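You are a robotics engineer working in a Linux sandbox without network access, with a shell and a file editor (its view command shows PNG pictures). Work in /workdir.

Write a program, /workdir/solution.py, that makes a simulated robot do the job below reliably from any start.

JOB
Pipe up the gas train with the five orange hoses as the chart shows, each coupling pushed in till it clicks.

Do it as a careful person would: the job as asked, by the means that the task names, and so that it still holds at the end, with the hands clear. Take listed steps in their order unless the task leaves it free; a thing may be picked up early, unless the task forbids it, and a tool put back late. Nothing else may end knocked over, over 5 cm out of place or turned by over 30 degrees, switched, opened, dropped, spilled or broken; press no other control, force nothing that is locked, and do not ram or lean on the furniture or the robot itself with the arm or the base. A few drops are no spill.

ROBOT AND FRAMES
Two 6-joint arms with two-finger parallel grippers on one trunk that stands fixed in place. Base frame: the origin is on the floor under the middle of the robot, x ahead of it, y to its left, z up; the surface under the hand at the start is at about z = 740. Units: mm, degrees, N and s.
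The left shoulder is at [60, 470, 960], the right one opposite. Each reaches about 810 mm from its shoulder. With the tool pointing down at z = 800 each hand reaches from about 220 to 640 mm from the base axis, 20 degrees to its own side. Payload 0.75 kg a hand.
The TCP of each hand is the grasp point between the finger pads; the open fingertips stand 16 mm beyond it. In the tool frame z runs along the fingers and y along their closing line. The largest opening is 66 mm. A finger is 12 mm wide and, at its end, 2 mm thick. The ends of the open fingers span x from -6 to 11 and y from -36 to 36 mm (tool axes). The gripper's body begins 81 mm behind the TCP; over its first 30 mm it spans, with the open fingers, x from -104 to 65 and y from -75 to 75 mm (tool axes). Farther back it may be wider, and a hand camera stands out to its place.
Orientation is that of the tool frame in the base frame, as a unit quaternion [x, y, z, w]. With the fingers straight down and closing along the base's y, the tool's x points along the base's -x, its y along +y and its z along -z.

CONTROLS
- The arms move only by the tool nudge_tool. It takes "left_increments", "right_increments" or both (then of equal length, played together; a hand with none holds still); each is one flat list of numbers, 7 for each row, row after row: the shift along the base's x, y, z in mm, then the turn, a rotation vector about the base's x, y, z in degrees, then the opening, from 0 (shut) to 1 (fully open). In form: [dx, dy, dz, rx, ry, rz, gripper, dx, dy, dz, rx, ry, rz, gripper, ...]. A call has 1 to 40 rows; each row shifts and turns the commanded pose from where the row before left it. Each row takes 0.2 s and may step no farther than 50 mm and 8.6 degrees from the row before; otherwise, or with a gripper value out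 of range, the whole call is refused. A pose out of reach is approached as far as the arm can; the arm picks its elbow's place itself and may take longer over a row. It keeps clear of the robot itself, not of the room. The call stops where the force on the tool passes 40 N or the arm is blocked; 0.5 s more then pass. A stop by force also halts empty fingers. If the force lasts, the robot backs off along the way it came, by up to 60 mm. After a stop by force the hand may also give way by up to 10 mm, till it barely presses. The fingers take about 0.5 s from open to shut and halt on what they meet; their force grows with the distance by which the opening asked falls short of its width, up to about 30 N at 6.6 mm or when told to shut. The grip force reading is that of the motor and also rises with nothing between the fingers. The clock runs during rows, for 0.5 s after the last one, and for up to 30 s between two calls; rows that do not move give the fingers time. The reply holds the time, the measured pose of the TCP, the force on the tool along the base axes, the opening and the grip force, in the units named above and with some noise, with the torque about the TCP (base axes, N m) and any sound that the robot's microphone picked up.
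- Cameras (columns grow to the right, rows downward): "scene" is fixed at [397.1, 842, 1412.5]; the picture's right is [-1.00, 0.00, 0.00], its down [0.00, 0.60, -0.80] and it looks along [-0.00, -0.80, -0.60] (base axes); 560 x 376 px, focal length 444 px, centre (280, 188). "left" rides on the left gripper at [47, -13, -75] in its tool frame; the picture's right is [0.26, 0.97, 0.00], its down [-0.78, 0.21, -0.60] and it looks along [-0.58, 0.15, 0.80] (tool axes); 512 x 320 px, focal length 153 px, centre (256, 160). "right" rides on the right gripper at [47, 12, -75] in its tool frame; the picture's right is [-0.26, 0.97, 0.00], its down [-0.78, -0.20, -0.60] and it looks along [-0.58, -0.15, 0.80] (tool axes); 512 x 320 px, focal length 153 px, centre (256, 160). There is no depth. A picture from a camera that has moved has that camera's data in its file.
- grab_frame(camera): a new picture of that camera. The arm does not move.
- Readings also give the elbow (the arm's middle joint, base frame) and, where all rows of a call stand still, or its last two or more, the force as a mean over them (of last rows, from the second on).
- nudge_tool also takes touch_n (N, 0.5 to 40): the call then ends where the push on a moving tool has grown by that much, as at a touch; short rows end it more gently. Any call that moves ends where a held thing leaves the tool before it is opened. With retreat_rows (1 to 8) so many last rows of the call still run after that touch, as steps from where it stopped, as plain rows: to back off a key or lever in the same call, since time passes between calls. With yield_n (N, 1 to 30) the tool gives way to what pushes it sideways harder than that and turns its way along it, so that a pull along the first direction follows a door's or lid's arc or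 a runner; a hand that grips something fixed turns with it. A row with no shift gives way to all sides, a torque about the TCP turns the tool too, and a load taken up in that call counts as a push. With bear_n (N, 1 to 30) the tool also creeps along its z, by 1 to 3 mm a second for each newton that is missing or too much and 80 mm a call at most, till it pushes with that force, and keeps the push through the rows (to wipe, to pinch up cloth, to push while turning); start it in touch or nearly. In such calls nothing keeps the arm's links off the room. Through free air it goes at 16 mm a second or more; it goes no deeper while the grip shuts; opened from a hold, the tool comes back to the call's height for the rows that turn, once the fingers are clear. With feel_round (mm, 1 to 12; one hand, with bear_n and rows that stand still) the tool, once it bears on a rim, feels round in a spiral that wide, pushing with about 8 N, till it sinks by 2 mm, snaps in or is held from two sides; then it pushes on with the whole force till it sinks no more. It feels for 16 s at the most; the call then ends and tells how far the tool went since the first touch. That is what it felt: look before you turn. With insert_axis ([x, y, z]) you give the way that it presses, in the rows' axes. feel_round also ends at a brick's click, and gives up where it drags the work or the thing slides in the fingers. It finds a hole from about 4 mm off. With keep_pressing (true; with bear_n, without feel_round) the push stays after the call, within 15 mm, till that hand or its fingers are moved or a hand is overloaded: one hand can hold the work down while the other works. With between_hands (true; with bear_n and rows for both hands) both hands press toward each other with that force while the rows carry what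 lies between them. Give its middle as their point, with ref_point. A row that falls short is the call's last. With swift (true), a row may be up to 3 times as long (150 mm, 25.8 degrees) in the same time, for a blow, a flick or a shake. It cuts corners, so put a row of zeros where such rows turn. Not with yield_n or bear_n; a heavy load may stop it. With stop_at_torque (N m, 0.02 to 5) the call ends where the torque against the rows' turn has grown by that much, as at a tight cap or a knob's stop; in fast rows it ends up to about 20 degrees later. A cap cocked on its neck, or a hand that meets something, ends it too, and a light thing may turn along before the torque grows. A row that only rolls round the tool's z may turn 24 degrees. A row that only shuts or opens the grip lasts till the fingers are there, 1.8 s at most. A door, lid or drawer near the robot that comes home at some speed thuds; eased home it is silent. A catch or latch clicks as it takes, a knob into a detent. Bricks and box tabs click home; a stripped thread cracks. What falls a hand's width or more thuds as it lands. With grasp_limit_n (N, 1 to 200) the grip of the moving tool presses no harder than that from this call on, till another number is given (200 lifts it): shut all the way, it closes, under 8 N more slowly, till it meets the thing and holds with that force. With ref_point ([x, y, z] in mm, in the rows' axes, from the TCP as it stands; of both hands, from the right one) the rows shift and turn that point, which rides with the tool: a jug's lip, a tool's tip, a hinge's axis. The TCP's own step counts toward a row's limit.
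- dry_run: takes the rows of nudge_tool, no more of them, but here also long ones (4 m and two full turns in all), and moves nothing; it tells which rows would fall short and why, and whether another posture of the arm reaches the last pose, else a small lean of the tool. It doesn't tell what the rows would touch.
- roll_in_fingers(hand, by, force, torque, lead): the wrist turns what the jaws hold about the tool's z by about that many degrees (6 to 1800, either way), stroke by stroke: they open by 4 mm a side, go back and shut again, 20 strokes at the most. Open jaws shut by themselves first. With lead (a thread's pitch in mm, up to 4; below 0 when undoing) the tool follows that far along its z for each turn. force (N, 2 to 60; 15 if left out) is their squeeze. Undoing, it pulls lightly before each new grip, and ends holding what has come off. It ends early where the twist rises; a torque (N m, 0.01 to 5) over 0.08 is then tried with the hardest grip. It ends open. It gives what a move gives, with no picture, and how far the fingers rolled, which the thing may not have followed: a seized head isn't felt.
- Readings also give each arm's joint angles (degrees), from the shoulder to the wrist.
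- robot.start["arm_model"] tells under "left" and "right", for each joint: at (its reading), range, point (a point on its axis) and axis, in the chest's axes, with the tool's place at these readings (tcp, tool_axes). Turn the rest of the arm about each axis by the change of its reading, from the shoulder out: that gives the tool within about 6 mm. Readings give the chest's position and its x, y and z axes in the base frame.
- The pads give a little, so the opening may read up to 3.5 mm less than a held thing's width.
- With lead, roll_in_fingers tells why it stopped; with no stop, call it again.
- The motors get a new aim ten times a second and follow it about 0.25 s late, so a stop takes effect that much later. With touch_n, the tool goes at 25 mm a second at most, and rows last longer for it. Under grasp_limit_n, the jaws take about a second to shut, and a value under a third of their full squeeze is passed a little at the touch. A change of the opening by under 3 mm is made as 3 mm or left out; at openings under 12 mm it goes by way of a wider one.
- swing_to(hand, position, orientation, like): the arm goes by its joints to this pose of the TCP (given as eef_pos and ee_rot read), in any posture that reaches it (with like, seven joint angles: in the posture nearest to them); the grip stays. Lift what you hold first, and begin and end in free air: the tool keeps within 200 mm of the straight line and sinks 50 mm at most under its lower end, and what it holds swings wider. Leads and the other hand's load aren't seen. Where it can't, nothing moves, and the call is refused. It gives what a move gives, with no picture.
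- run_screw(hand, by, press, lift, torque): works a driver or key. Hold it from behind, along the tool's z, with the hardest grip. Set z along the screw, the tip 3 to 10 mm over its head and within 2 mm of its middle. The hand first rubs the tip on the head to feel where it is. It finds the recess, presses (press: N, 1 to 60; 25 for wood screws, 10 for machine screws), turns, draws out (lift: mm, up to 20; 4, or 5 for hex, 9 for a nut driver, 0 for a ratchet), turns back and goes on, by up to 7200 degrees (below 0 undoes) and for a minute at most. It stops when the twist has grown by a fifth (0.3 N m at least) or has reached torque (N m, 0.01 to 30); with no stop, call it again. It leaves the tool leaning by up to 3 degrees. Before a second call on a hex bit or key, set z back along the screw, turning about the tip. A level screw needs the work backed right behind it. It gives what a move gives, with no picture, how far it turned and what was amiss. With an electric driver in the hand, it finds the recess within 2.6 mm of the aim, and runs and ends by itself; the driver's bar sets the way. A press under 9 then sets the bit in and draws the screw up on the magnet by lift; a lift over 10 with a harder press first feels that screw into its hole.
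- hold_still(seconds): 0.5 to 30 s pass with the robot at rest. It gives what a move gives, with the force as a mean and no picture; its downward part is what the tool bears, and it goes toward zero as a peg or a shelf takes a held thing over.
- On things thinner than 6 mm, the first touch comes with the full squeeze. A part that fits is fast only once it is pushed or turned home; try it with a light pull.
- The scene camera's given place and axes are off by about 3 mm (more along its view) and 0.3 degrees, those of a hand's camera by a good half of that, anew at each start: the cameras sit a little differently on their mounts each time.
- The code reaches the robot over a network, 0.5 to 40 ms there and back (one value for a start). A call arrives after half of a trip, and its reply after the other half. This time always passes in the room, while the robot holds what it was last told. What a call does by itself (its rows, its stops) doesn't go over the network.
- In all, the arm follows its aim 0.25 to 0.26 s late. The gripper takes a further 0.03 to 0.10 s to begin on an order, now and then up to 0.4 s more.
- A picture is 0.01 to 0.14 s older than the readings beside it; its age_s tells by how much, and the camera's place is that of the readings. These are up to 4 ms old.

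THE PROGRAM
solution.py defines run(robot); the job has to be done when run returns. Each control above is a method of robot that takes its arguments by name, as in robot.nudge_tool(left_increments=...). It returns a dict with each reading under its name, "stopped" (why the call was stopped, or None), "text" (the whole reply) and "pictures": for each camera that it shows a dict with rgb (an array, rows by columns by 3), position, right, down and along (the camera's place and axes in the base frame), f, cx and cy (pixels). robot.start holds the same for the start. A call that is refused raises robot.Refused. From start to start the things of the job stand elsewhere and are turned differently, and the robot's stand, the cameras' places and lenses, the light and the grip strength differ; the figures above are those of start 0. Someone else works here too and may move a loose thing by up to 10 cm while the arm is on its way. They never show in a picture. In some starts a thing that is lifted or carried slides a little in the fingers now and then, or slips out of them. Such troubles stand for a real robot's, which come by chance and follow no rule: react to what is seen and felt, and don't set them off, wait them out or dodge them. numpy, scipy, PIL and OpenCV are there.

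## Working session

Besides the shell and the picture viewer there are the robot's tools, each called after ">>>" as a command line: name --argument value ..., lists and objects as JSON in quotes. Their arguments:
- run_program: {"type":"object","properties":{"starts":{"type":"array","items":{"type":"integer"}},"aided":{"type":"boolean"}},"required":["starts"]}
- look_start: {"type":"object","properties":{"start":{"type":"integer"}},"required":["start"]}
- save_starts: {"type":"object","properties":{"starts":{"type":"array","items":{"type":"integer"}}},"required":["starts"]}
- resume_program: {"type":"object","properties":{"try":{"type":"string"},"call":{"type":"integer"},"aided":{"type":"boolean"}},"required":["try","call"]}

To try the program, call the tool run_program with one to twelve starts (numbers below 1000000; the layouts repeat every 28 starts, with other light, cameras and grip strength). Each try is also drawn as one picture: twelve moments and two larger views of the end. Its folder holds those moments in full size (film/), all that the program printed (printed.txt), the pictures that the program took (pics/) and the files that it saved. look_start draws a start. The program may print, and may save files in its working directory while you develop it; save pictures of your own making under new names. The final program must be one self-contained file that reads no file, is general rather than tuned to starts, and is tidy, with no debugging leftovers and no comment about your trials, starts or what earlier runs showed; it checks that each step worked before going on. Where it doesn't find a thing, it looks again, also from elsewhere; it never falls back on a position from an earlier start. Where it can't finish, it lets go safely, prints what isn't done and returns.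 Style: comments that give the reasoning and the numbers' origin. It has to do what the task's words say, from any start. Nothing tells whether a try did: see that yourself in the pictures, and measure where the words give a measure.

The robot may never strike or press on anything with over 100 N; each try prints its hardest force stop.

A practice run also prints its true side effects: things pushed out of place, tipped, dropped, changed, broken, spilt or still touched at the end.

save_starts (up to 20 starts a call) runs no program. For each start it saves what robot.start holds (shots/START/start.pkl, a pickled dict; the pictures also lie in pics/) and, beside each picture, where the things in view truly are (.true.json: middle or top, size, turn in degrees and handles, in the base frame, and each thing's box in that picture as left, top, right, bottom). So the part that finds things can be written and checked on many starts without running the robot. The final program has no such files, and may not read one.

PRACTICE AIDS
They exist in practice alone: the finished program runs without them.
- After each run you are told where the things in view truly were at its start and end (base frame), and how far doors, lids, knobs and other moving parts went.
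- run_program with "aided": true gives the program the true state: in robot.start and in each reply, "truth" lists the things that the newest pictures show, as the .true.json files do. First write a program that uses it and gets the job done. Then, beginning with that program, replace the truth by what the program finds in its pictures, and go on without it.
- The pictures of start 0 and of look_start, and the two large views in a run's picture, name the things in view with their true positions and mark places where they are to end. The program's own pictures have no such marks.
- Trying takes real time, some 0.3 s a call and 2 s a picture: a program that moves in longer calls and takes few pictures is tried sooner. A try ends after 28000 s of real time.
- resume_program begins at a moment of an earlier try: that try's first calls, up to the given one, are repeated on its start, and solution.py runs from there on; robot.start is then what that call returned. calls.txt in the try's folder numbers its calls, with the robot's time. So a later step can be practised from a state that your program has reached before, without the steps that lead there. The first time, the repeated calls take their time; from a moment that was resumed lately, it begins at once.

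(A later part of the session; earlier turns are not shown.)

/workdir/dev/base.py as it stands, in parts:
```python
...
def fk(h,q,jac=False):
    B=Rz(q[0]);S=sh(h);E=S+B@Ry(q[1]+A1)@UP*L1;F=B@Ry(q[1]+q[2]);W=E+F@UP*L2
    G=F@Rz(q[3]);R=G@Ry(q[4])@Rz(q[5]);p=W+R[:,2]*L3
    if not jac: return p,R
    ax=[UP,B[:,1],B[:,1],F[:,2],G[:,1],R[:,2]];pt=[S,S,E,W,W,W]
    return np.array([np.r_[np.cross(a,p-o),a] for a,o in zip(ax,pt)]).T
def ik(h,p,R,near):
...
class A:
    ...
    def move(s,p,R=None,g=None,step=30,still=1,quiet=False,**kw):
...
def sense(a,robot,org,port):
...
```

```bash
cd /workdir; cat runs/008_start0/printed.txt | head -80; cat runs/007_start0/printed.txt | tail -50; cat runs/007_start0/calls.txt | tail -40
```

```text
   SEEN tip-socket [-1.9  1.4  0.3] axis [-0.5 -0.1] held [-5.3 -2.  11.7] 0.79 TRUE [552.0, 255.0, 891.0] 1
l cmd [546.8 252.8 893.5] err [ 3.1 -1.1 -7.3] dq [-0.01 -1.76  0.49 -2.66 -0.78  3.01] F [-4.7, 1.8, 6.7] w 14.5  47.5
  > time: 47.5 | left_eef_pos: [549.9, 251.7, 886.2] | left_ft_force: [-4.7, 1.8, 6.7] | left_mean force: [-3.84, 3.0, 5.98] | left_torque: [0.1, 0.06, -0.03] | left_grip_width: 14.5 | left_finger_force: 30.7
   SEEN tip-socket [ 4.3  1.3 -6.5] axis [3.  0.8] held [-6.2 -1.6 13. ] 0.71 TRUE [555.0, 255.0, 883.0] 1
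l cmd [546.8 252.8 893.5] err [ 4.6 -1.1 -9.4] dq [ 0.09 -2.56  0.49 -4.56 -1.78  5.41] F [-11.3, 4.4, 16.1] w 14.5  50.1
  > time: 50.1 | left_eef_pos: [551.4, 251.7, 884.1] | left_ft_force: [-11.3, 4.4, 16.1] | left_mean force: [-10.69, 4.91, 14.51] | left_torque: [0.15, 0.15, -0.04] | left_grip_width: 14.5 | left_finger_force: 30.2
   SEEN tip-socket [ 4.4  1.3 -7.9] axis [1.4 0.5] held [-6.5 -1.7 12.4] 0.68 TRUE [557.0, 255.0, 882.0] 5
l cmd [546.8 252.8 893.5] err [ 5.  -1.1 -9.8] dq [ 0.29 -2.96  0.39 -5.56 -2.68  6.91] F [-20.2, 7.7, 23.7] w 14.5  52.7
  > time: 52.7 | left_eef_pos: [551.8, 251.7, 883.7] | left_ft_force: [-20.2, 7.7, 23.7] | left_mean force: [-19.07, 7.85, 21.9] | left_torque: [0.3, 0.28, 0.05] | left_grip_width: 14.5 | left_finger_force: 30.2
   SEEN tip-socket [ 4.3  1.1 -7.8] axis [1.9 0.4] held [-6.6 -1.8 11.9] 0.66 TRUE [557.0, 255.0, 882.0] 5
l cmd [551.2 251.5 883.9] err [0. 0. 0.] dq [-0.04 -0.07  0.15  0.21  0.14 -0.19] F [-5.4, 1.8, 4.4] w 14.7 stopped in row 4 (left hand): the force on the tool passed its limit at 42 N (the readings are from after the stop); the commanded pose is now the measured one 54.0
  > time: 54.0 | left_eef_pos: [551.2, 251.5, 883.9] | left_ft_force: [-5.4, 1.8, 4.4] | left_mean force: [-22.89, 9.0, 25.74] | left_torque: [0.0, 0.0, 0.09] | left_grip_width: 14.7 | left_finger_force: 29.8 | stops so far: 1, the hardest at 42 N | stopped in row 4 (left hand): the force on the tool passed its limit at 42 N (the readings are from after the stop); the commanded pose is now the measured one
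   SEEN tip-socket [ 2.3  0.6 -8.2] axis [-0.9 -0.1] held [-5.6 -1.9 11.6] 0.67 TRUE [557.0, 255.0, 882.0] 5
['stopped', 'text', 'time', 'left_eef_pos', 'left_ee_rot', 'left_ft_force', 'left_mean force', 'left_torque', 'left_grip_width', 'left_finger_force', 'left_joint angles', 'left_elbow', 'right_eef_pos', 'right_ee_rot', 'right_ft_force', 'right_mean force', 'right_torque', 'right_grip_width', 'right_finger_force', 'right_joint angles', 'right_elbow', "left joints allow a turn about the tool's z of", 'chest position', 'chest axes', 'stops so far', 'stopped in row 4 (left hand)', 'truth', 'pictures']
l cmd [551.2 251.5 883.9] err [ 0.  -0.1  0.1] dq [-0.04  0.03  0.15  0.21  0.14 -0.39] F [-4.9, 2.3, 1.9] w 14.7  55.4
  > time: 55.4 | left_eef_pos: [551.2, 251.4, 884.0] | left_ft_force: [-4.9, 2.3, 1.9] | left_mean force: [-4.54, 1.83, 2.7] | left_torque: [0.06, -0.08, 0.07] | left_grip_width: 14.7 | left_finger_force: 30.2 | stops so far: 1, the hardest at 42 N
   SEEN tip-socket [ 1.2  0.4 -8.3] axis [-2.9 -0.5] held [-5.3 -1.7 11.4] 0.65 TRUE [557.0, 255.0, 882.0] 5
0 1 [ 0.57  0.07  0.02  0.16  0.19 -0.3 ] tau [ 1.13  1.14 -0.64  0.06 -0.32 -0.09] [-6.19, 0.41, 3.04] [0.12, -0.03, 0.02] [551.2 251.4 884. ] 
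0 2 [ 1.12  0.1  -0.11 -0.19  0.25  0.22] tau [ 2.24  1.35 -0.44 -0.02  0.03 -0.12] [-7.03, -1.53, 3.67] [0.13, 0.17, 0.05] [551.2 251.5 884. ] 
0 -1 [-0.65  0.12 -0.13 -0.14  0.19  0.04] tau [-0.68  0.75  0.08  0.02 -0.47  0.04] [-0.69, 1.72, 1.49] [-0.03, -0.1, -0.01] [551.  251.5 884.1] 
0 -2 [-1.21  0.09 -0.07  0.    0.1  -0.12] tau [-1.43  0.13 -0.12 -0.01 -0.46 -0.1 ] [1.15, 2.64, 0.35] [0.06, -0.05, -0.12] [551.  251.5 884.1] 
0 0 [-0.04  0.09 -0.07 -0.03  0.15  0.04] tau [ 0.05  0.37 -0.12 -0.08 -0.23 -0.12] [-1.21, 0.45, 0.99] [0.14, -0.04, -0.01] [551.1 251.5 884.1] 
1 1 [-0.02  0.62 -0.09 -0.28  0.01  0.31] tau [ 0.36  2.25  0.08 -0.1  -0.74 -0.09] [-5.04, 1.6, 5.12] [0.08, -0.01, -0.04] [551.2 251.5 884. ] 
1 2 [ 0.    1.19 -0.05 -0.16 -0.07  0.15] tau [ 0.13  3.58  0.52 -0.11 -1.14 -0.01] [-6.21, 2.49, 7.88] [0.0, 0.04, 0.0] [551.2 251.6 884. ] 
1 -1 [ 0.01 -0.58 -0.11 -0.25 -0.05  0.15] tau [ 0.33 -0.33 -0.22  0.02  0.08 -0.  ] [-0.6, -0.49, -0.71] [0.04, -0.1, 0.04] [551.  251.5 884. ] 
1 -2 [-0.04 -1.07 -0.06  0.12  0.23 -0.11] tau [ 0.44 -2.42 -1.05  0.14  0.67 -0.12] [1.1, -1.39, -4.85] [0.15, -0.08, 0.0] [551.  251.5 884.1] 
1 0 [-0.09  0.15 -0.16 -0.23  0.29  0.41] tau [ 0.04  0.06 -0.48  0.07 -0.11 -0.12] [-1.72, 0.72, 0.65] [0.11, 0.09, -0.02] [551.1 251.6 884.1] 
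2 1 [-0.06  0.13  0.65  0.1   0.24 -0.1 ] tau [ 0.17  1.25  1.17 -0.3  -0.14  0.08] [1.14, -0.82, 2.04] [-0.09, -0.03, -0.02] [551.1 251.6 884.1] 
2 2 [-0.08  0.16  1.07 -0.71  0.19  0.27] tau [ 0.39  1.84  3.49 -1.02 -0.02  0.09] [7.72, -4.39, 1.92] [-0.03, -0.2, 0.08] [550.9 251.6 884.2] 
2 -1 [-0.13  0.18 -0.95 -0.46  0.38  0.4 ] tau [-0.25  0.41 -1.65  0.41 -0.63 -0.13] [-6.49, 3.36, 1.98] [0.16, -0.03, 0.02] [551.1 251.6 884. ] 
2 -2 [-0.11  0.17 -1.31  0.56  0.47 -0.34] tau [-0.16 -0.52 -4.54  1.26 -0.81 -0.18] [-14.83, 6.92, 1.68] [0.19, 0.08, 0.0] [551.3 251.6 884. ] 
2 0 [-0.09  0.11 -0.03  0.06  0.29  0.07] tau [ 0.62  1.11 -0.78  0.22 -0.37 -0.08] [-5.84, 1.22, 3.27] [0.09, 0.17, 0.06] [551.3 251.6 884. ] 
3 1 [-0.09  0.12 -0.16  1.15  0.29  0.  ] tau [ 0.36  0.3  -1.81  0.56 -0.26 -0.07] [-7.34, 2.48, 2.1] [0.05, 0.27, 0.03] [551.2 251.4 884. ] 
3 2 [-0.2   0.14 -0.65  1.01  0.39  0.1 ] tau [ 0.14  0.02 -3.06  0.98 -0.43 -0.08] [-10.95, 4.36, 2.29] [0.09, 0.33, 0.12] [551.1 251.1 883.8] 
3 -1 [-0.04  0.13  0.03 -1.08  0.15  0.32] tau [-0.03  1.3   0.68 -0.36 -0.45 -0.13] [-0.36, 0.38, 2.52] [0.13, -0.14, -0.08] [551.1 251.9 884.2] 
3 -2 [ 0.02  0.13  0.4  -1.31  0.14 -0.17] tau [ 0.19  1.32  2.33 -0.91 -0.11 -0.1 ] [5.16, -2.5, 1.45] [0.12, -0.28, -0.09] [551.1 252.1 884.3] 
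3 0 [-0.09  0.13 -0.03  0.07  0.3   0.05] tau [ 0.39  0.9  -0.32  0.11 -0.28 -0.04] [-3.54, 0.63, 2.44] [0.06, 0.12, 0.07] [551.3 251.6 884.1] 
4 1 [ 0.07  0.02 -0.03  0.04  0.82 -0.05] tau [ 0.74 -0.83 -0.13  0.02  0.61  0.01] [0.65, -1.68, -1.68] [-0.07, 0.15, -0.06] [550.9 251.5 884.3] 
4 2 [ 0.09  0.01 -0.11 -0.2   1.67  0.21] tau [ 0.81 -1.48  0.08 -0.11  0.92 -0.  ] [2.82, -2.61, -3.33] [-0.08, 0.11, -0.14] [550.8 251.6 884.4] 
4 -1 [-0.1   0.1  -0.08 -0.17 -0.77  0.02] tau [ 0.38  1.94 -0.95  0.15 -0.93 -0.22] [-8.03, 2.65, 5.27] [0.27, 0.04, 0.07] [551.4 251.7 884.1] 
4 -2 [-0.34  0.33 -0.07  0.11 -0.92  0.02] tau [ 0.1   3.23 -1.54  0.41 -1.69 -0.17] [-12.97, 5.11, 8.43] [0.31, -0.06, 0.22] [551.8 251.7 884. ] 
4 0 [-0.25  0.35 -0.14  0.11  0.87  0.03] tau [-0.09  0.82 -0.86  0.3  -0.4   0.  ] [-4.7, 2.31, 2.43] [-0.03, 0.1, -0.02] [551.3 251.7 884.2] 
5 1 [-0.19  0.29 -0.13 -0.08  0.75  0.24] tau [-0.14  0.51 -0.55  0.22 -0.35  0.05] [-3.09, 1.58, 1.36] [-0.03, -0.05, 0.04] [551.3 251.2 884.3] 
5 2 [-0.11  0.31 -0.11  0.18  0.62  0.34] tau [-0.06  0.1  -0.27  0.25 -0.12  0.17] [-1.46, 0.5, 0.16] [-0.12, -0.06, 0.13] [550.9 251.2 884.4] 
5 -1 [-0.19  0.3  -0.14  0.22  0.53 -0.91] tau [-0.04  0.51 -0.85  0.13 -0.31 -0.18] [-3.76, 1.97, 1.94] [0.12, 0.14, -0.11] [551.1 252.3 884.3] 
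5 -2 [-0.14  0.24 -0.24 -0.12  0.2  -0.25] tau [ 0.34  0.4  -1.08  0.03 -0.39 -0.34] [-4.8, 1.57, 1.93] [0.34, 0.04, -0.07] [551.  252.6 884.5] 
5 0 [-0.06  0.17 -0.09  0.04  0.18  0.2 ] tau [-0.17  0.49 -0.31  0.15 -0.36  0.02] [-2.12, 1.09, 1.25] [0.03, -0.04, 0.1] [551.1 251.8 884.5] 
   SEEN tip-socket [ 0.8  0.2 -8.1] axis [-3.5 -1.2] held [-5.2 -2.3 10.9] 0.64 TRUE [557.0, 255.0, 882.0] 5
l cmd [549.9 248.5 884. ] err [-0.4  3.   5.4] dq [-0.29  0.79 -0.79 -1.31 -0.12  0.08] F [-0.7, 2.4, 5.5] w 14.5  47.9
   SEEN tip-socket [ 2.3  0.7 -3.5] axis [0.9 0.2] held [-5.8 -2.  12.3] 0.73 TRUE [555.0, 254.0, 887.0] 1
l cmd [549.9 248.5 880. ] err [-0.   3.3  7.4] dq [-0.29  0.94 -0.75 -1.15 -0.23  0.2 ] F [-3.6, 3.2, 6.8] w 14.5  48.9
   SEEN tip-socket [ 2.6  0.7 -5.5] axis [ 0.6 -0.2] held [-5.6 -2.  12.5] 0.68 TRUE [555.0, 255.0, 884.0] 0
l cmd [549.9 248.5 876. ] err [0.2 3.2 9.3] dq [-0.29  1.19 -0.71 -1.   -0.34  0.13] F [-5.8, 3.4, 9.2] w 14.5  49.9
   SEEN tip-socket [ 2.   0.5 -7.6] axis [ 0.1 -0.4] held [-5.3 -1.9 12. ] 0.66 TRUE [555.0, 255.0, 883.0] 0
l cmd [549.9 248.5 872. ] err [ 0.7  3.1 12.5] dq [-0.19  1.45 -0.69 -1.06 -0.64  0.17] F [-10.3, 4.8, 13.7] w 14.5  51.0
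   SEEN tip-socket [ 2.2  0.6 -8. ] axis [-0.7 -0.5] held [-5.8 -1.8 12.1] 0.68 TRUE [556.0, 255.0, 882.0] 2
l cmd [549.9 248.5 868. ] err [ 1.1  3.  16.2] dq [-0.19  1.71 -0.68 -1.13 -0.84 -0.08] F [-13.7, 6.6, 16.8] w 14.5  52.0
   SEEN tip-socket [ 3.6  0.9 -8.2] axis [-0.8 -0.3] held [-6.3 -1.6 12.9] 0.67 TRUE [556.0, 255.0, 882.0] 4
l cmd [549.9 248.5 864. ] err [ 1.2  3.  20. ] dq [-0.09  2.17 -0.68 -0.9  -1.12 -0.21] F [-16.6, 6.7, 19.6] w 14.5  53.0
   SEEN tip-socket [ 1.2  0.2 -8.7] axis [-2.8 -0.9] held [-5.5 -1.9 11.7] 0.67 TRUE [556.0, 255.0, 882.0] 4
l cmd [549.9 248.5 860. ] err [ 1.4  2.9 23.9] dq [ 0.01  2.54 -0.69 -0.69 -1.41 -0.34] F [-21.0, 8.2, 22.7] w 14.5  54.0
   SEEN tip-socket [ 0.6 -0.  -8.6] axis [-3.7 -1.3] held [-5.  -1.9 11.5] 0.67 TRUE [556.0, 255.0, 882.0] 4
l cmd [549.9 248.5 856. ] err [ 1.5  2.9 27.8] dq [ 0.01  2.92 -0.7  -0.58 -1.69 -0.45] F [-26.0, 11.0, 26.8] w 14.7  55.0
   SEEN tip-socket [ 2.1  0.3 -8.4] axis [-2.4 -1.3] held [-5.9 -1.9 12.2] 0.65 TRUE [556.0, 255.0, 882.0] 4
l cmd [550.7 251.2 884.1] err [0. 0. 0.] dq [-0.12 -0.04 -0.   -0.15  0.14  0.06] F [-4.6, 1.0, 3.6] w 14.7 stopped in row 2 (left hand): the force on the tool passed its limit at 44 N (the readings are from after the stop); the commanded pose is now the measured one 55.9
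   SEEN tip-socket [ 2.3  0.5 -8.4] axis [-2.  -0.9] held [-5.8 -1.8 12.5] 0.65 TRUE [556.0, 255.0, 882.0] 4
l cmd [550.7 251.2 880.1] err [ 0.  -0.1  4.1] dq [-0.12  0.53  0.11  0.43  0.27 -0.95] F [-6.8, 2.1, 4.7] w 14.7  57.0
   SEEN tip-socket [ 1.7  0.2 -8.6] axis [-3.  -1.1] held [-5.5 -1.7 12.2] 0.64 TRUE [556.0, 255.0, 882.0] 4
l cmd [550.7 251.2 876.1] err [ 0.1 -0.1  8. ] dq [-0.02  0.9   0.02  0.6   0.11 -1.04] F [-11.7, 3.4, 9.4] w 14.7  58.0
   SEEN tip-socket [ 1.8  0.4 -8.4] axis [-2.7 -0.9] held [-5.5 -1.6 12.5] 0.66 TRUE [556.0, 255.0, 882.0] 4
l cmd [550.7 251.2 872.1] err [ 0.2 -0.1 11.8] dq [ 0.08  1.27  0.02  0.75 -0.25 -1.13] F [-16.6, 5.1, 13.2] w 14.7  59.0
   SEEN tip-socket [ 2.9  0.9 -8.2] axis [-1.3 -0.4] held [-6.2 -1.5 12.8] 0.66 TRUE [556.0, 255.0, 882.0] 4
l cmd [550.7 251.2 868.1] err [ 0.4 -0.1 15.7] dq [ 0.18  1.65  0.    0.8  -0.6  -1.2 ] F [-21.1, 6.2, 17.1] w 14.7  60.0
   SEEN tip-socket [ 2.8  0.9 -8.3] axis [-0.7 -0.3] held [-6.  -1.6 12.4] 0.66 TRUE [556.0, 255.0, 882.0] 4
l cmd [550.7 251.2 864.1] err [ 0.5 -0.1 19.6] dq [ 0.28  2.03 -0.02  0.84 -0.85 -1.06] F [-23.3, 7.5, 21.2] w 14.7  61.0
   SEEN tip-socket [ 3.1  0.9 -8.2] axis [-0.5 -0.1] held [-6.1 -1.9 12.5] 0.67 TRUE [556.0, 255.0, 882.0] 4
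l cmd [551.2 251.1 883.7] err [-0.5 -0.1  0.2] dq [-0.03 -0.   -0.1  -0.3  -0.04  0.19] F [-7.4, 1.1, 4.8] w 14.7  62.0
l cmd [551.2 251.1 883.7] err [-0.9  0.5 -0.1] dq [ 0.07 -0.   -0.1   0.   -0.14 -0.31] F [-1.2, 0.9, -0.8] w 29.7  64.8
   TRUE [556.0, 255.0, 882.0] 4 98.0 rel [ 5.7  3.4 -1.6]
l cmd [481.6 240.1 921.6] err [ 3.6  0.4 -4. ] dq [-0.66 -0.76  0.34 -0.79  0.78  0.31] F [3.6, -3.7, -3.8] w 29.7  66.2
   TRUE [556.0, 255.0, 882.0] 4 98.0 rel [ 70.8  14.5 -35.6]
l cmd [ 330.  300. 1000.] err [-1.4 -1.4 -1.7] dq [ 0.3  -0.6   0.32  0.1  -0.52  0.9 ] F [-0.8, 1.3, -2.5] w 29.7  68.9
{'name': 'gas hose', 'centre': [286.0, 160.0, 744.0], 'corners': [[275.0, 320.0, 747.0], [294.0, 0.0, 747.0], [294.0, 0.0, 747.0], [275.0, 320.0, 747.0]], 'top_z': 747.0}
{'name': 'hose coupling', 'centre': [273.0, 341.0, 747.0], 'size': [16.0, 14.0, 47.0], 'yaw': 3.0, 'tilt': 90, 'foot_top_z': [740.0, 754.0]}
{'name': 'hose coupling', 'centre': [295.0, -21.0, 747.0], 'size': [16.0, 14.0, 47.0], 'yaw': -177.0, 'tilt': 90, 'foot_top_z': [740.0, 754.0]}
{'name': 'gas hose', 'centre': [550.0, 152.0, 904.0], 'corners': [[522.0, 66.0, 795.0], [522.0, 66.0, 795.0], [558.0, 255.0, 903.0], [558.0, 255.0, 903.0]], 'top_z': 960.0}
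{'name': 'hose coupling', 'centre': [556.0, 255.0, 882.0], 'size': [16.0, 14.0, 47.0], 'yaw': 98.0, 'tilt': 4, 'foot_top_z': [858.0, 906.0]}
{'name': 'hose coupling', 'centre': [520.0, 58.0, 775.0], 'size': [16.0, 14.0, 47.0], 'yaw': 82.0, 'tilt': 22, 'foot_top_z': [750.0, 800.0]}
{'name': 'gas hose', 'centre': [490.0, 121.0, 744.0], 'corners': [[472.0, -38.0, 747.0], [472.0, -38.0, 747.0], [489.0, 280.0, 747.0], [489.0, 280.0, 747.0]], 'top_z': 747.0}
{'name': 'hose coupling', 'centre': [487.0, 302.0, 747.0], 'size': [16.0, 14.0, 47.0], 'yaw': 5.0, 'tilt': 90, 'foot_top_z': [740.0, 754.0]}
{'name': 'hose coupling', 'centre': [469.0, -59.0, 747.0], 'size': [16.0, 14.0, 47.0], 'yaw': 170.0, 'tilt': 90, 'foot_top_z': [740.0, 754.0]}
{'name': 'gas hose', 'centre': [436.0, -100.0, 744.0], 'corners': [[427.0, -260.0, 747.0], [427.0, -260.0, 747.0], [442.0, 60.0, 747.0], [442.0, 60.0, 747.0]], 'top_z': 747.0}
{'name': 'hose coupling', 'centre': [444.0, 81.0, 747.0], 'size': [16.0, 14.0, 47.0], 'yaw': -3.0, 'tilt': 90, 'foot_top_z': [740.0, 754.0]}
{'name': 'hose coupling', 'centre': [426.0, -282.0, 747.0], 'size': [16.0, 14.0, 47.0], 'yaw': 178.0, 'tilt': 90, 'foot_top_z': [740.0, 754.0]}
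{'name': 'gas hose', 'centre': [464.0, 189.0, 745.0], 'corners': [[442.0, 347.0, 747.0], [490.0, 31.0, 749.0], [490.0, 31.0, 749.0], [442.0, 347.0, 747.0]], 'top_z': 750.0}
{'name': 'hose coupling', 'centre': [440.0, 369.0, 747.0], 'size': [16.0, 14.0, 47.0], 'yaw': 6.0, 'tilt': 90, 'foot_top_z': [740.0, 754.0]}
{'name': 'hose coupling', 'centre': [495.0, 10.0, 748.0], 'size': [16.0, 14.0, 47.0], 'yaw': -167.0, 'tilt': 87, 'foot_top_z': [739.0, 756.0]}
{'name': 'yellow tray', 'centre': [400.0, -505.0, 757.0], 'size': [125.0, 170.0, 35.0], 'yaw': -90.0, 'tilt': 0, 'foot_top_z': [740.0, 775.0]}
53 45.8 s nudge_tool
54 45.8 s grab_frame
55 46.9 s nudge_tool
56 46.9 s grab_frame
57 47.9 s nudge_tool
58 47.9 s grab_frame
59 48.9 s nudge_tool
60 48.9 s grab_frame
61 49.9 s nudge_tool
62 49.9 s grab_frame
63 51.0 s nudge_tool
64 51.0 s grab_frame
65 52.0 s nudge_tool
66 52.0 s grab_frame
67 53.0 s nudge_tool
68 53.0 s grab_frame
69 54.0 s nudge_tool
70 54.0 s grab_frame
71 55.0 s nudge_tool
72 55.0 s grab_frame
73 55.9 s nudge_tool
74 56.0 s grab_frame
75 57.0 s nudge_tool
76 57.0 s grab_frame
77 58.0 s nudge_tool
78 58.0 s grab_frame
79 59.0 s nudge_tool
80 59.0 s grab_frame
81 60.0 s nudge_tool
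82 60.0 s grab_frame
83 61.0 s nudge_tool
84 61.0 s grab_frame
85 62.0 s nudge_tool
86 64.8 s nudge_tool
87 64.8 s grab_frame
88 66.2 s nudge_tool
89 66.2 s grab_frame
90 68.9 s nudge_tool
91 68.9 s grab_frame
92 68.9 s grab_frame
```

View /workdir/runs/008_start0/film.png

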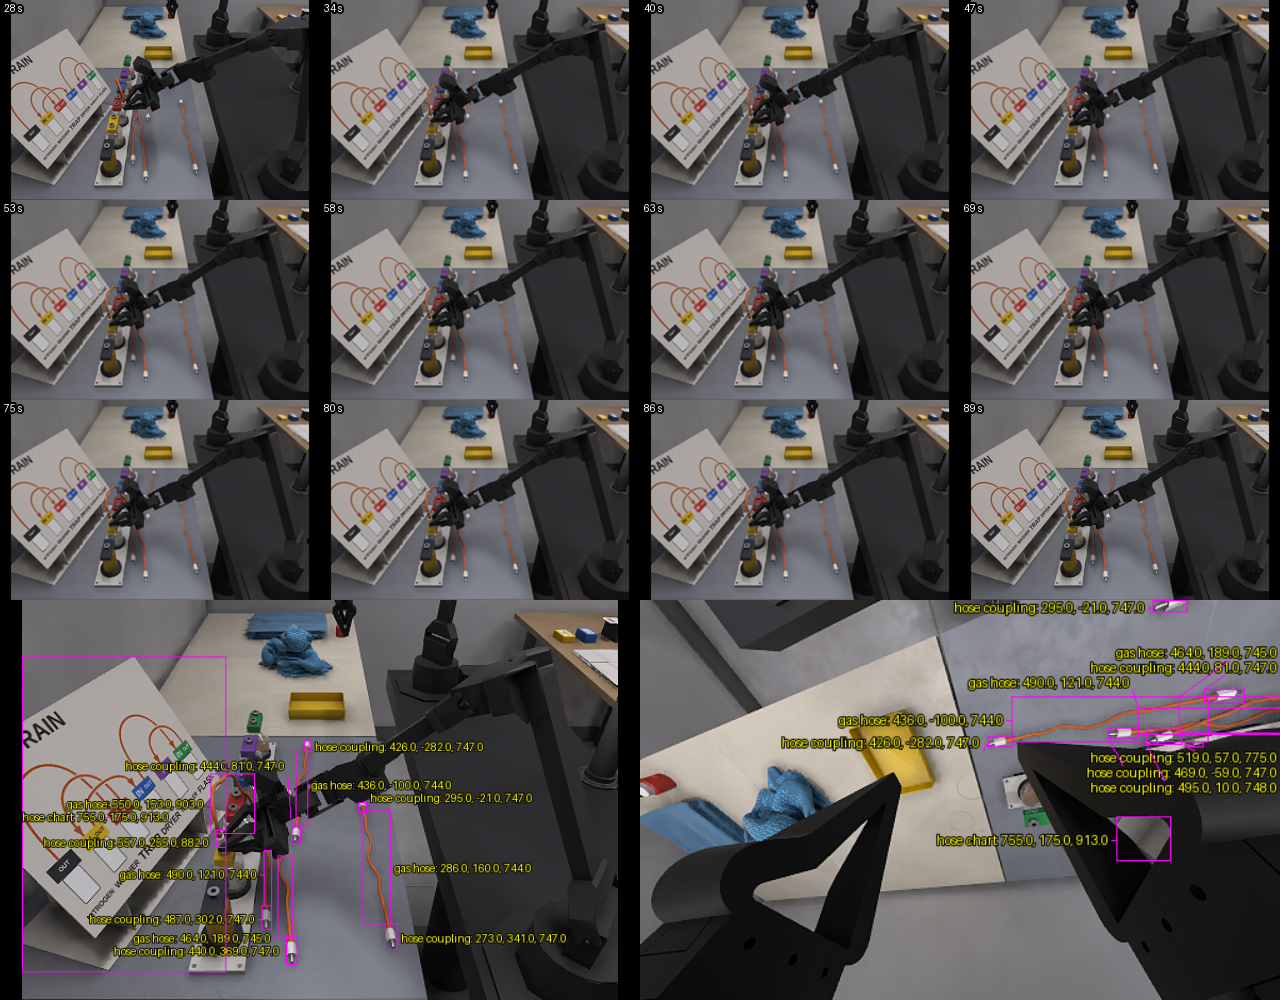

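```bash
cd /workdir; cat > dev/e6.py <<'EOF'
def brief(r): print('  >',' | '.join(l for l in r['text'].split('\n') if not l.startswith(('right','chest','left'))))
KJ=np.array([100,150,160,25,60,10.])
def main(robot):
    org=np.array([559,56,0.])
    L=A(robot,'left');L.g=0
    sense(L,robot,org,194.5)
    q=ik('left',L.pos,L.rot,L.q)
    dq=np.zeros(6)
    for n in (4,8,8,12,16,20,24,28,32):
        q=ik('left',L.pos,L.rot,L.q);J=fk('left',q,True);J[:3]/=1000
        if n>4:
            F=np.array(L.r['left_mean force']);print('    F',F,L.r['left_torque'])
        dq=J.T@np.r_[0,0,-n,0,0,0]/KJ
        dq+=np.sign(dq)*np.radians([0,.5,.3,0,.3,0])
        r=L.move(*fk('left',q+dq),still=3);brief(r);sense(L,robot,org,194.5)
        if 'click' in r['text']: break
    r=L.move(L.pos,L.rot,still=3);brief(r);sense(L,robot,org,194.5)
EOF
cat dev/vis0.py dev/base.py dev/e6.py > solution.py
```

```text
(no output)
```

>>> resume_program --try "runs/007_start0" --call 51 --aided true

```text
start 0: the program ran to its end; ended at 59 s after 21 calls; force stops 3, the hardest at 50 N; side effects: gas hose1 a is still touched; picture: runs/009_start0/film.png
truly, at the start (base frame, mm): gas hose middle [286.0, 160.0, 744.0]; hose coupling middle [273.0, 341.0, 747.0], turned 3.0 degrees; hose coupling middle [295.0, -21.0, 747.0], turned -177.0 degrees; gas hose middle [381.0, 18.0, 744.0]; hose coupling middle [412.0, 197.0, 747.0], turned -10.0 degrees; hose coupling middle [343.0, -160.0, 747.0], turned 168.0 degrees; gas hose middle [490.0, 121.0, 744.0]; hose coupling middle [487.0, 301.0, 747.0], turned 5.0 degrees; hose coupling middle [464.0, -58.0, 747.0], turned 169.0 degrees; gas hose middle [433.0, -101.0, 744.0]; hose coupling middle [444.0, 81.0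, 747.0], turned -5.0 degrees; hose coupling middle [427.0, -282.0, 747.0], turned 180.0 degrees; gas hose middle [465.0, 189.0, 745.0]; hose coupling middle [440.0, 369.0, 747.0], turned 6.0 degrees; hose coupling middle [493.0, 10.0, 748.0], turned -169.0 degrees; hose chart middle [755.0, 175.0, 913.0], turned -107.0 degrees
truly, at the end (base frame, mm): gas hose middle [286.0, 160.0, 744.0]; hose coupling middle [273.0, 341.0, 747.0], turned 3.0 degrees; hose coupling middle [295.0, -21.0, 747.0], turned -177.0 degrees; gas hose middle [508.0, 96.0, 789.0]; hose coupling middle [547.0, 246.0, 874.0], turned 158.0 degrees; hose coupling middle [484.0, -77.0, 747.0], turned -10.0 degrees; gas hose middle [490.0, 121.0, 744.0]; hose coupling middle [487.0, 302.0, 747.0], turned 5.0 degrees; hose coupling middle [468.0, -59.0, 747.0], turned 171.0 degrees; gas hose middle [436.0, -100.0, 744.0]; hose coupling middle [444.0, 81.0, 747.0], turned -3.0 degrees; hose coupling middle [426.0, -282.0, 747.0], turned 178.0 degrees; gas hose middle [464.0, 189.0, 745.0]; hose coupling middle [440.0, 369.0, 747.0], turned 6.0 degrees; hose coupling middle [495.0, 10.0, 748.0], turned -168.0 degrees; hose chart middle [755.0, 175.0, 913.0], turned -107.0 degrees
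0.9 27.4] [0.17, -0.27, 0.11]
l cmd [521.8 265.7 827.3] err [ 23.7 -12.6  61.7] dq [ 0.02  4.25  2.83 -3.38 -2.1  -0.11] F [1.3, 0.2, 31.3] w 14.5  53.3
  > time: 53.3
   SEEN tip-socket [-2.5  1.  -0.7] axis [ 0.9 -1.3] held [-8.7 -1.7 10.3] 0.76 TRUE [550.0, 255.0, 890.0] 3
    F [ 1.8  1.2 31.9] [0.19, -0.35, 0.03]
l cmd [535.2 250.4 875.5] err [0. 0. 0.] dq [ 0.05 -0.08  0.12  0.18 -0.02 -0.13] F [-3.4, 0.5, 2.2] w 0.0 stopped in row 3 (left hand): the force on the tool passed its limit at 44 N (the readings are from after the stop); the commanded pose is now the measured one 54.5
  > time: 54.5 | stops so far: 1, the hardest at 44 N | stopped in row 3 (left hand): the force on the tool passed its limit at 44 N (the readings are from after the stop); the commanded pose is now the measured one
   SEEN tip-socket [-13.4  -0.6 -14.6] axis [-2.7  0.8] held [-8.7 -2.2 10.6] 0.21 TRUE [550.0, 248.0, 875.0] 125
    F [-0.8  2.1 36.3] [-0.07, 0.0, -0.02]
l cmd [534.5 250.4 874.7] err [0. 0. 0.] dq [-0.09 -0.09  0.05 -0.01  0.09  0.05] F [-1.6, 0.9, 0.9] w 0.0 stopped in row 6 (left hand): the force on the tool passed its limit at 46 N (the readings are from after the stop); the commanded pose is now the measured one 56.2
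  > time: 56.2 | stops so far: 2, the hardest at 46 N | stopped in row 6 (left hand): the force on the tool passed its limit at 46 N (the readings are from after the stop); the commanded pose is now the measured one
   SEEN tip-socket [-15.   -2.3 -15.6] axis [-4.  -0.5] held [-8.5 -3.3 10. ] 0.21 TRUE [547.0, 246.0, 874.0] 131
    F [ 8.4 -3.1 39.4] [-0.1, -0.02, -0.02]
l cmd [534.5 250.5 874.7] err [0. 0. 0.] dq [-0.01 -0.07  0.06  0.11  0.06 -0.12] F [-0.6, 0.4, -0.5] w 0.0 stopped in row 5 (left hand): the force on the tool passed its limit at 50 N (the readings are from after the stop); the commanded pose is now the measured one 57.7
  > time: 57.7 | stops so far: 3, the hardest at 50 N | stopped in row 5 (left hand): the force on the tool passed its limit at 50 N (the readings are from after the stop); the commanded pose is now the measured one
   SEEN tip-socket [-14.3  -2.1 -15.5] axis [-4.5 -0.4] held [-8.7 -3.5 10.9] 0.20 TRUE [547.0, 246.0, 874.0] 131
l cmd [534.5 250.5 874.7] err [0.  0.  0.1] dq [-0.01 -0.07  0.06  0.21  0.06 -0.22] F [-0.1, -0.4, -0.3] w 0.0  59.1
  > time: 59.1 | stops so far: 3, the hardest at 50 N
   SEEN tip-socket [-14.1  -2.4 -15.4] axis [-2.6 -0.9] held [-8.4 -3.4 10.3] 0.21 TRUE [547.0, 246.0, 874.0] 131
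```

```bash
cd /workdir; cat runs/009_start0/printed.txt | head -40; cat runs/007_start0/printed.txt | head -40; sed -n 45,56p runs/007_start0/calls.txt
```

```text
   SEEN tip-socket [-1.8  1.4  0.3] axis [-0.6 -0.2] held [-5.4 -2.  11.7] 0.77 TRUE [552.0, 255.0, 891.0] 1
l cmd [540.8 255.5 874.9] err [ 6.  -2.8 17.6] dq [-0.01  1.03  0.96 -0.69 -0.69 -0.19] F [-2.9, 1.6, 9.5] w 14.5  46.2
  > time: 46.2
   SEEN tip-socket [-1.8  1.3 -0.8] axis [-1.1 -0.1] held [-5.2 -1.8 12.1] 0.81 TRUE [552.0, 255.0, 890.0] 1
    F [-1.5  2.4  9.9] [0.16, -0.12, -0.06]
l cmd [536.4 257.7 862.4] err [10.5 -4.9 30.1] dq [-0.04  1.98  1.34 -1.69 -1.03 -0.06] F [0.4, 0.8, 16.9] w 14.5  47.7
  > time: 47.7
   SEEN tip-socket [-1.9  1.3 -0.9] axis [-1.4 -0.2] held [-5.2 -1.7 12.1] 0.81 TRUE [552.0, 255.0, 890.0] 1
    F [-0.1  0.9 16.5] [0.11, -0.08, 0.05]
l cmd [536.5 257.7 862.4] err [10.4 -4.9 30.1] dq [-0.02  1.98  1.33 -1.68 -1.05 -0.06] F [0.4, 0.6, 16.5] w 14.5  49.1
  > time: 49.1
   SEEN tip-socket [-1.7  1.3 -0.8] axis [-1.1 -0.1] held [-5.2 -1.8 12.2] 0.80 TRUE [552.0, 255.0, 890.0] 1
    F [-0.3  1.  17.1] [0.08, -0.07, 0.02]
l cmd [532.  260.2 851. ] err [15.  -7.2 41.5] dq [-0.02  2.77  1.8  -2.52 -1.55  0.04] F [0.0, 0.9, 22.9] w 14.5  50.5
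  > time: 50.5
   SEEN tip-socket [-1.9  1.3 -0.9] axis [-1.  -0.3] held [-5.2 -1.8 12. ] 0.80 TRUE [552.0, 255.0, 890.0] 1
    F [ 0.8  1.9 22.3] [0.15, -0.13, -0.13]
l cmd [527.3 262.9 839.7] err [19.3 -9.8 51.2] dq [ 0.03  3.44  2.31 -2.78 -1.93  0.25] F [1.5, 0.4, 27.4] w 14.5  51.9
  > time: 51.9
   SEEN tip-socket [-2.1  1.2 -0.9] axis [ 0.  -0.6] held [-6.8 -1.8 10.9] 0.77 TRUE [551.0, 255.0, 890.0] 1
    F [ 0.7  0.9 27.4] [0.17, -0.27, 0.11]
l cmd [521.8 265.7 827.3] err [ 23.7 -12.6  61.7] dq [ 0.02  4.25  2.83 -3.38 -2.1  -0.11] F [1.3, 0.2, 31.3] w 14.5  53.3
  > time: 53.3
   SEEN tip-socket [-2.5  1.  -0.7] axis [ 0.9 -1.3] held [-8.7 -1.7 10.3] 0.76 TRUE [550.0, 255.0, 890.0] 3
    F [ 1.8  1.2 31.9] [0.19, -0.35, 0.03]
l cmd [535.2 250.4 875.5] err [0. 0. 0.] dq [ 0.05 -0.08  0.12  0.18 -0.02 -0.13] F [-3.4, 0.5, 2.2] w 0.0 stopped in row 3 (left hand): the force on the tool passed its limit at 44 N (the readings are from after the stop); the commanded pose is now the measured one 54.5
  > time: 54.5 | stops so far: 1, the hardest at 44 N | stopped in row 3 (left hand): the force on the tool passed its limit at 44 N (the readings are from after the stop); the commanded pose is now the measured one
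   SEEN tip-socket [-13.4  -0.6 -14.6] axis [-2.7  0.8] held [-8.7 -2.2 10.6] 0.21 TRUE [550.0, 248.0, 875.0] 125
    F [-0.8  2.1 36.3] [-0.07, 0.0, -0.02]
l cmd [534.5 250.4 874.7] err [0. 0. 0.] dq [-0.09 -0.09  0.05 -0.01  0.09  0.05] F [-1.6, 0.9, 0.9] w 0.0 stopped in row 6 (left hand): the force on the tool passed its limit at 46 N (the readings are from after the stop); the commanded pose is now the measured one 56.2
  > time: 56.2 | stops so far: 2, the hardest at 46 N | stopped in row 6 (left hand): the force on the tool passed its limit at 46 N (the readings are from after the stop); the commanded pose is now the measured one
   SEEN tip-socket [-15.   -2.3 -15.6] axis [-4.  -0.5] held [-8.5 -3.3 10. ] 0.21 TRUE [547.0, 246.0, 874.0] 131
    F [ 8.4 -3.1 39.4] [-0.1, -0.02, -0.02]
l cmd [534.5 250.5 874.7] err [0. 0. 0.] dq [-0.01 -0.07  0.06  0.11  0.06 -0.12] F [-0.6, 0.4, -0.5] w 0.0 stopped in row 5 (left hand): the force on the tool passed its limit at 50 N (the readings are from after the stop); the commanded pose is now the measured one 57.7
  > time: 57.7 | stops so far: 3, the hardest at 50 N | stopped in row 5 (left hand): the force on the tool passed its limit at 50 N (the readings are from after the stop); the commanded pose is now the measured one
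   SEEN tip-socket [-14.3  -2.1 -15.5] axis [-4.5 -0.4] held [-8.7 -3.5 10.9] 0.20 TRUE [547.0, 246.0, 874.0] 131
l cmd [534.5 250.5 874.7] err [0.  0.  0.1] dq [-0.01 -0.07  0.06  0.21  0.06 -0.22] F [-0.1, -0.4, -0.3] w 0.0  59.1
  > time: 59.1 | stops so far: 3, the hardest at 50 N
   SEEN tip-socket [-14.1  -2.4 -15.4] axis [-2.6 -0.9] held [-8.4 -3.4 10.3] 0.21 TRUE [547.0, 246.0, 874.0] 131
   SEEN tip-socket [-5.5 -0.5 18.7] axis [-1.  -0.3] held [-5.8 -1.9 12.3] 0.83 TRUE [548.0, 253.0, 909.0] 3
   SEEN tip-socket [-0.2  1.   7.6] axis [0.  0.2] held [-5.8 -1.7 12.4] 0.81 TRUE [553.0, 255.0, 898.0] 2
   SEEN tip-socket [-4.6  3.1 -0.7] axis [-1.4  0.4] held [-5.9 -1.8 12. ] 0.76 TRUE [549.0, 257.0, 890.0] 2
   SEEN tip-socket [-0.2 -0.3  0.8] axis [-0.1  0.4] held [-5.7 -1.9 12.1] 0.77 TRUE [553.0, 253.0, 891.0] 1
   SEEN tip-socket [-2.   1.4  0.3] axis [-1.3 -0.3] held [-5.2 -1.8 12. ] 0.78 TRUE [552.0, 255.0, 891.0] 1
l cmd [549.9 248.5 892. ] err [-2.6  3.8  0.5] dq [-0.19  0.62 -1.1  -0.85  0.22 -0.14] F [-5.0, 2.7, 4.6] w 14.5  45.8
   SEEN tip-socket [-1.6  0.9 -0.9] axis [-1.5 -0.2] held [-5.1 -2.2 11.7] 0.78 TRUE [553.0, 255.0, 889.0] 1
l cmd [549.9 248.5 888. ] err [-2.   3.4  4.2] dq [-0.19  0.95 -1.04 -0.88 -0.   -0.03] F [-5.1, 3.0, 7.3] w 14.5  46.9
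   SEEN tip-socket [-1.1  0.5 -0.9] axis [-1.2 -0.4] held [-5.2 -1.8 11.6] 0.76 TRUE [553.0, 255.0, 889.0] 1
l cmd [549.9 248.5 884. ] err [-0.4  3.   5.4] dq [-0.29  0.79 -0.79 -1.31 -0.12  0.08] F [-0.7, 2.4, 5.5] w 14.5  47.9
   SEEN tip-socket [ 2.3  0.7 -3.5] axis [0.9 0.2] held [-5.8 -2.  12.3] 0.73 TRUE [555.0, 254.0, 887.0] 1
l cmd [549.9 248.5 880. ] err [-0.   3.3  7.4] dq [-0.29  0.94 -0.75 -1.15 -0.23  0.2 ] F [-3.6, 3.2, 6.8] w 14.5  48.9
   SEEN tip-socket [ 2.6  0.7 -5.5] axis [ 0.6 -0.2] held [-5.6 -2.  12.5] 0.68 TRUE [555.0, 255.0, 884.0] 0
l cmd [549.9 248.5 876. ] err [0.2 3.2 9.3] dq [-0.29  1.19 -0.71 -1.   -0.34  0.13] F [-5.8, 3.4, 9.2] w 14.5  49.9
   SEEN tip-socket [ 2.   0.5 -7.6] axis [ 0.1 -0.4] held [-5.3 -1.9 12. ] 0.66 TRUE [555.0, 255.0, 883.0] 0
l cmd [549.9 248.5 872. ] err [ 0.7  3.1 12.5] dq [-0.19  1.45 -0.69 -1.06 -0.64  0.17] F [-10.3, 4.8, 13.7] w 14.5  51.0
   SEEN tip-socket [ 2.2  0.6 -8. ] axis [-0.7 -0.5] held [-5.8 -1.8 12.1] 0.68 TRUE [556.0, 255.0, 882.0] 2
l cmd [549.9 248.5 868. ] err [ 1.1  3.  16.2] dq [-0.19  1.71 -0.68 -1.13 -0.84 -0.08] F [-13.7, 6.6, 16.8] w 14.5  52.0
   SEEN tip-socket [ 3.6  0.9 -8.2] axis [-0.8 -0.3] held [-6.3 -1.6 12.9] 0.67 TRUE [556.0, 255.0, 882.0] 4
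l cmd [549.9 248.5 864. ] err [ 1.2  3.  20. ] dq [-0.09  2.17 -0.68 -0.9  -1.12 -0.21] F [-16.6, 6.7, 19.6] w 14.5  53.0
   SEEN tip-socket [ 1.2  0.2 -8.7] axis [-2.8 -0.9] held [-5.5 -1.9 11.7] 0.67 TRUE [556.0, 255.0, 882.0] 4
l cmd [549.9 248.5 860. ] err [ 1.4  2.9 23.9] dq [ 0.01  2.54 -0.69 -0.69 -1.41 -0.34] F [-21.0, 8.2, 22.7] w 14.5  54.0
   SEEN tip-socket [ 0.6 -0.  -8.6] axis [-3.7 -1.3] held [-5.  -1.9 11.5] 0.67 TRUE [556.0, 255.0, 882.0] 4
l cmd [549.9 248.5 856. ] err [ 1.5  2.9 27.8] dq [ 0.01  2.92 -0.7  -0.58 -1.69 -0.45] F [-26.0, 11.0, 26.8] w 14.7  55.0
   SEEN tip-socket [ 2.1  0.3 -8.4] axis [-2.4 -1.3] held [-5.9 -1.9 12.2] 0.65 TRUE [556.0, 255.0, 882.0] 4
l cmd [550.7 251.2 884.1] err [0. 0. 0.] dq [-0.12 -0.04 -0.   -0.15  0.14  0.06] F [-4.6, 1.0, 3.6] w 14.7 stopped in row 2 (left hand): the force on the tool passed its limit at 44 N (the readings are from after the stop); the commanded pose is now the measured one 55.9
   SEEN tip-socket [ 2.3  0.5 -8.4] axis [-2.  -0.9] held [-5.8 -1.8 12.5] 0.65 TRUE [556.0, 255.0, 882.0] 4
l cmd [550.7 251.2 880.1] err [ 0.  -0.1  4.1] dq [-0.12  0.53  0.11  0.43  0.27 -0.95] F [-6.8, 2.1, 4.7] w 14.7  57.0
   SEEN tip-socket [ 1.7  0.2 -8.6] axis [-3.  -1.1] held [-5.5 -1.7 12.2] 0.64 TRUE [556.0, 255.0, 882.0] 4
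l cmd [550.7 251.2 876.1] err [ 0.1 -0.1  8. ] dq [-0.02  0.9   0.02  0.6   0.11 -1.04] F [-11.7, 3.4, 9.4] w 14.7  58.0
   SEEN tip-socket [ 1.8  0.4 -8.4] axis [-2.7 -0.9] held [-5.5 -1.6 12.5] 0.66 TRUE [556.0, 255.0, 882.0] 4
l cmd [550.7 251.2 872.1] err [ 0.2 -0.1 11.8] dq [ 0.08  1.27  0.02  0.75 -0.25 -1.13] F [-16.6, 5.1, 13.2] w 14.7  59.0
   SEEN tip-socket [ 2.9  0.9 -8.2] axis [-1.3 -0.4] held [-6.2 -1.5 12.8] 0.66 TRUE [556.0, 255.0, 882.0] 4
l cmd [550.7 251.2 868.1] err [ 0.4 -0.1 15.7] dq [ 0.18  1.65  0.    0.8  -0.6  -1.2 ] F [-21.1, 6.2, 17.1] w 14.7  60.0
   SEEN tip-socket [ 2.8  0.9 -8.3] axis [-0.7 -0.3] held [-6.  -1.6 12.4] 0.66 TRUE [556.0, 255.0, 882.0] 4
l cmd [550.7 251.2 864.1] err [ 0.5 -0.1 19.6] dq [ 0.28  2.03 -0.02  0.84 -0.85 -1.06] F [-23.3, 7.5, 21.2] w 14.7  61.0
   SEEN tip-socket [ 3.1  0.9 -8.2] axis [-0.5 -0.1] held [-6.1 -1.9 12.5] 0.67 TRUE [556.0, 255.0, 882.0] 4
l cmd [551.2 251.1 883.7] err [-0.5 -0.1  0.2] dq [-0.03 -0.   -0.1  -0.3  -0.04  0.19] F [-7.4, 1.1, 4.8] w 14.7  62.0
l cmd [551.2 251.1 883.7] err [-0.9  0.5 -0.1] dq [ 0.07 -0.   -0.1   0.   -0.14 -0.31] F [-1.2, 0.9, -0.8] w 29.7  64.8
   TRUE [556.0, 255.0, 882.0] 4 98.0 rel [ 5.7  3.4 -1.6]
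45 40.1 s nudge_tool
46 41.0 s nudge_tool
47 41.0 s grab_frame
48 42.0 s nudge_tool
49 43.0 s nudge_tool
50 43.9 s nudge_tool
51 44.8 s nudge_tool
52 44.8 s grab_frame
53 45.8 s nudge_tool
54 45.8 s grab_frame
55 46.9 s nudge_tool
56 46.9 s grab_frame
```

```bash
cd /workdir; sed -i 's/for n in (4,8,8,12,16,20,24,28,32):/for n in (2,4,6,8,10,12,14,16,18,20):/; s/if n>4:/if n>2:/' dev/e6.py; cat dev/vis0.py dev/base.py dev/e6.py > solution.py
```

```text
(no output)
```

>>> resume_program --try "runs/007_start0" --call 59 --aided true

```text
start 0: the program ran to its end; ended at 65 s after 23 calls; force stops 1, the hardest at 40 N; side effects: gas hose1 a is still touched; picture: runs/010_start0/film.png
truly, at the start (base frame, mm): gas hose middle [286.0, 160.0, 744.0]; hose coupling middle [273.0, 341.0, 747.0], turned 3.0 degrees; hose coupling middle [295.0, -21.0, 747.0], turned -177.0 degrees; gas hose middle [381.0, 18.0, 744.0]; hose coupling middle [412.0, 197.0, 747.0], turned -10.0 degrees; hose coupling middle [343.0, -160.0, 747.0], turned 168.0 degrees; gas hose middle [490.0, 121.0, 744.0]; hose coupling middle [487.0, 301.0, 747.0], turned 5.0 degrees; hose coupling middle [464.0, -58.0, 747.0], turned 169.0 degrees; gas hose middle [433.0, -101.0, 744.0]; hose coupling middle [444.0, 81.0, 747.0], turned -5.0 degrees; hose coupling middle [427.0, -282.0, 747.0], turned 180.0 degrees; gas hose middle [465.0, 189.0, 745.0]; hose coupling middle [440.0, 369.0, 747.0], turned 6.0 degrees; hose coupling middle [493.0, 10.0, 748.0], turned -169.0 degrees; hose chart middle [755.0, 175.0, 913.0], turned -107.0 degrees
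truly, at the end (base frame, mm): gas hose middle [286.0, 160.0, 744.0]; hose coupling middle [273.0, 341.0, 747.0], turned 3.0 degrees; hose coupling middle [295.0, -21.0, 747.0], turned -177.0 degrees; gas hose middle [547.0, 152.0, 905.0]; hose coupling middle [555.0, 255.0, 881.0], turned 100.0 degrees; gas hose middle [490.0, 121.0, 744.0]; hose coupling middle [487.0, 302.0, 747.0], turned 5.0 degrees; hose coupling middle [469.0, -59.0, 747.0], turned 170.0 degrees; gas hose middle [436.0, -100.0, 744.0]; hose coupling middle [444.0, 81.0, 747.0], turned -3.0 degrees; hose coupling middle [426.0, -282.0, 747.0], turned 178.0 degrees; gas hose middle [464.0, 189.0, 745.0]; hose coupling middle [440.0, 369.0, 747.0], turned 6.0 degrees; hose coupling middle [495.0, 10.0, 748.0], turned -167.0 degrees; hose chart middle [755.0, 175.0, 913.0], turned -107.0 degrees; yellow tray middle [400.0, -505.0, 757.0], turned -90.0 degrees
 SEEN tip-socket [ 5.   1.3 -8.1] axis [5.4 0.9] held [-6.5 -1.8 12.8] 0.64 TRUE [555.0, 255.0, 881.0] 1
    F [-5.2  3.9 24.1] [0.29, -0.17, 0.05]
l cmd [537.4 258.5 847.9] err [13.  -6.4 36.1] dq [-0.    2.36  1.59 -1.87 -1.37 -0.12] F [-5.5, 3.7, 27.7] w 14.5  56.0
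  > time: 56.0
   SEEN tip-socket [ 4.6  1.3 -8.2] axis [4.8 0.8] held [-6.4 -1.7 12.5] 0.65 TRUE [555.0, 255.0, 881.0] 1
    F [-5.8  4.  28. ] [0.29, 0.0, -0.13]
l cmd [535.1 259.9 842.1] err [15.3 -7.8 41.9] dq [-0.    2.79  1.87 -2.36 -1.55 -0.16] F [-6.6, 4.7, 30.3] w 14.5  57.4
  > time: 57.4
   SEEN tip-socket [ 4.9  1.4 -8.2] axis [5.1 0.9] held [-6.6 -1.8 12.6] 0.66 TRUE [555.0, 255.0, 881.0] 1
    F [-6.5  4.2 30.5] [0.4, -0.25, 0.03]
l cmd [532.7 261.2 836.4] err [17.8 -9.  47.6] dq [-0.02  3.21  2.07 -2.77 -1.82 -0.07] F [-6.8, 4.9, 34.2] w 14.5  58.8
  > time: 58.8
   SEEN tip-socket [ 5.3  1.4 -8.2] axis [5.2 0.8] held [-6.6 -1.8 12.8] 0.66 TRUE [555.0, 255.0, 881.0] 1
    F [-5.9  5.4 34.2] [0.37, -0.1, -0.34]
l cmd [530.3 262.7 830.8] err [ 20.3 -10.4  53.2] dq [-0.02  3.63  2.25 -3.18 -2.   -0.09] F [-4.7, 4.6, 37.6] w 14.5  60.2
  > time: 60.2
   SEEN tip-socket [ 4.8  1.2 -8.3] axis [4.3 0.5] held [-6.3 -1.9 12.7] 0.67 TRUE [555.0, 255.0, 881.0] 1
    F [-5.5  5.  36.6] [0.51, -0.25, -0.21]
l cmd [550.  251.6 884.1] err [0. 0. 0.] dq [-0.01 -0.09  0.24  0.31 -0.01 -0.33] F [-3.2, 0.3, 2.3] w 14.5 stopped in row 3 (left hand): the force on the tool passed its limit at 40 N (the readings are from after the stop); the commanded pose is now the measured one 61.2
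  > time: 61.2 | stops so far: 1, the hardest at 40 N | stopped in row 3 (left hand): the force on the tool passed its limit at 40 N (the readings are from after the stop); the commanded pose is now the measured one
   SEEN tip-socket [ 5.2  1.3 -8.2] axis [4.9 0.7] held [-6.6 -1.8 12.9] 0.64 TRUE [555.0, 255.0, 881.0] 1
    F [-3.9  4.3 39.6] [0.08, 0.02, 0.06]
l cmd [524.7 264.9 819.8] err [ 25.7 -12.5  64.4] dq [-0.11  4.49  2.76 -3.71 -2.32 -0.43] F [4.5, -1.5, 32.8] w 14.5  63.1
  > time: 63.1 | stops so far: 1, the hardest at 40 N
   SEEN tip-socket [ 3.4  0.8 -8.6] axis [ 2.2 -0.1] held [-6.  -2.  12.2] 0.68 TRUE [555.0, 255.0, 881.0] 1
l cmd [550.4 252.4 884.2] err [-0.3 -0.8 -0.1] dq [ 0.15 -0.08  0.25  0.3  -0.07 -0.37] F [-6.0, 0.4, 2.9] w 14.5  64.9
  > time: 64.9 | stops so far: 1, the hardest at 40 N
   SEEN tip-socket [ 3.9  1.  -8.4] axis [2.7 0.2] held [-6.2 -1.8 12.7] 0.67 TRUE [555.0, 255.0, 881.0] 1
```

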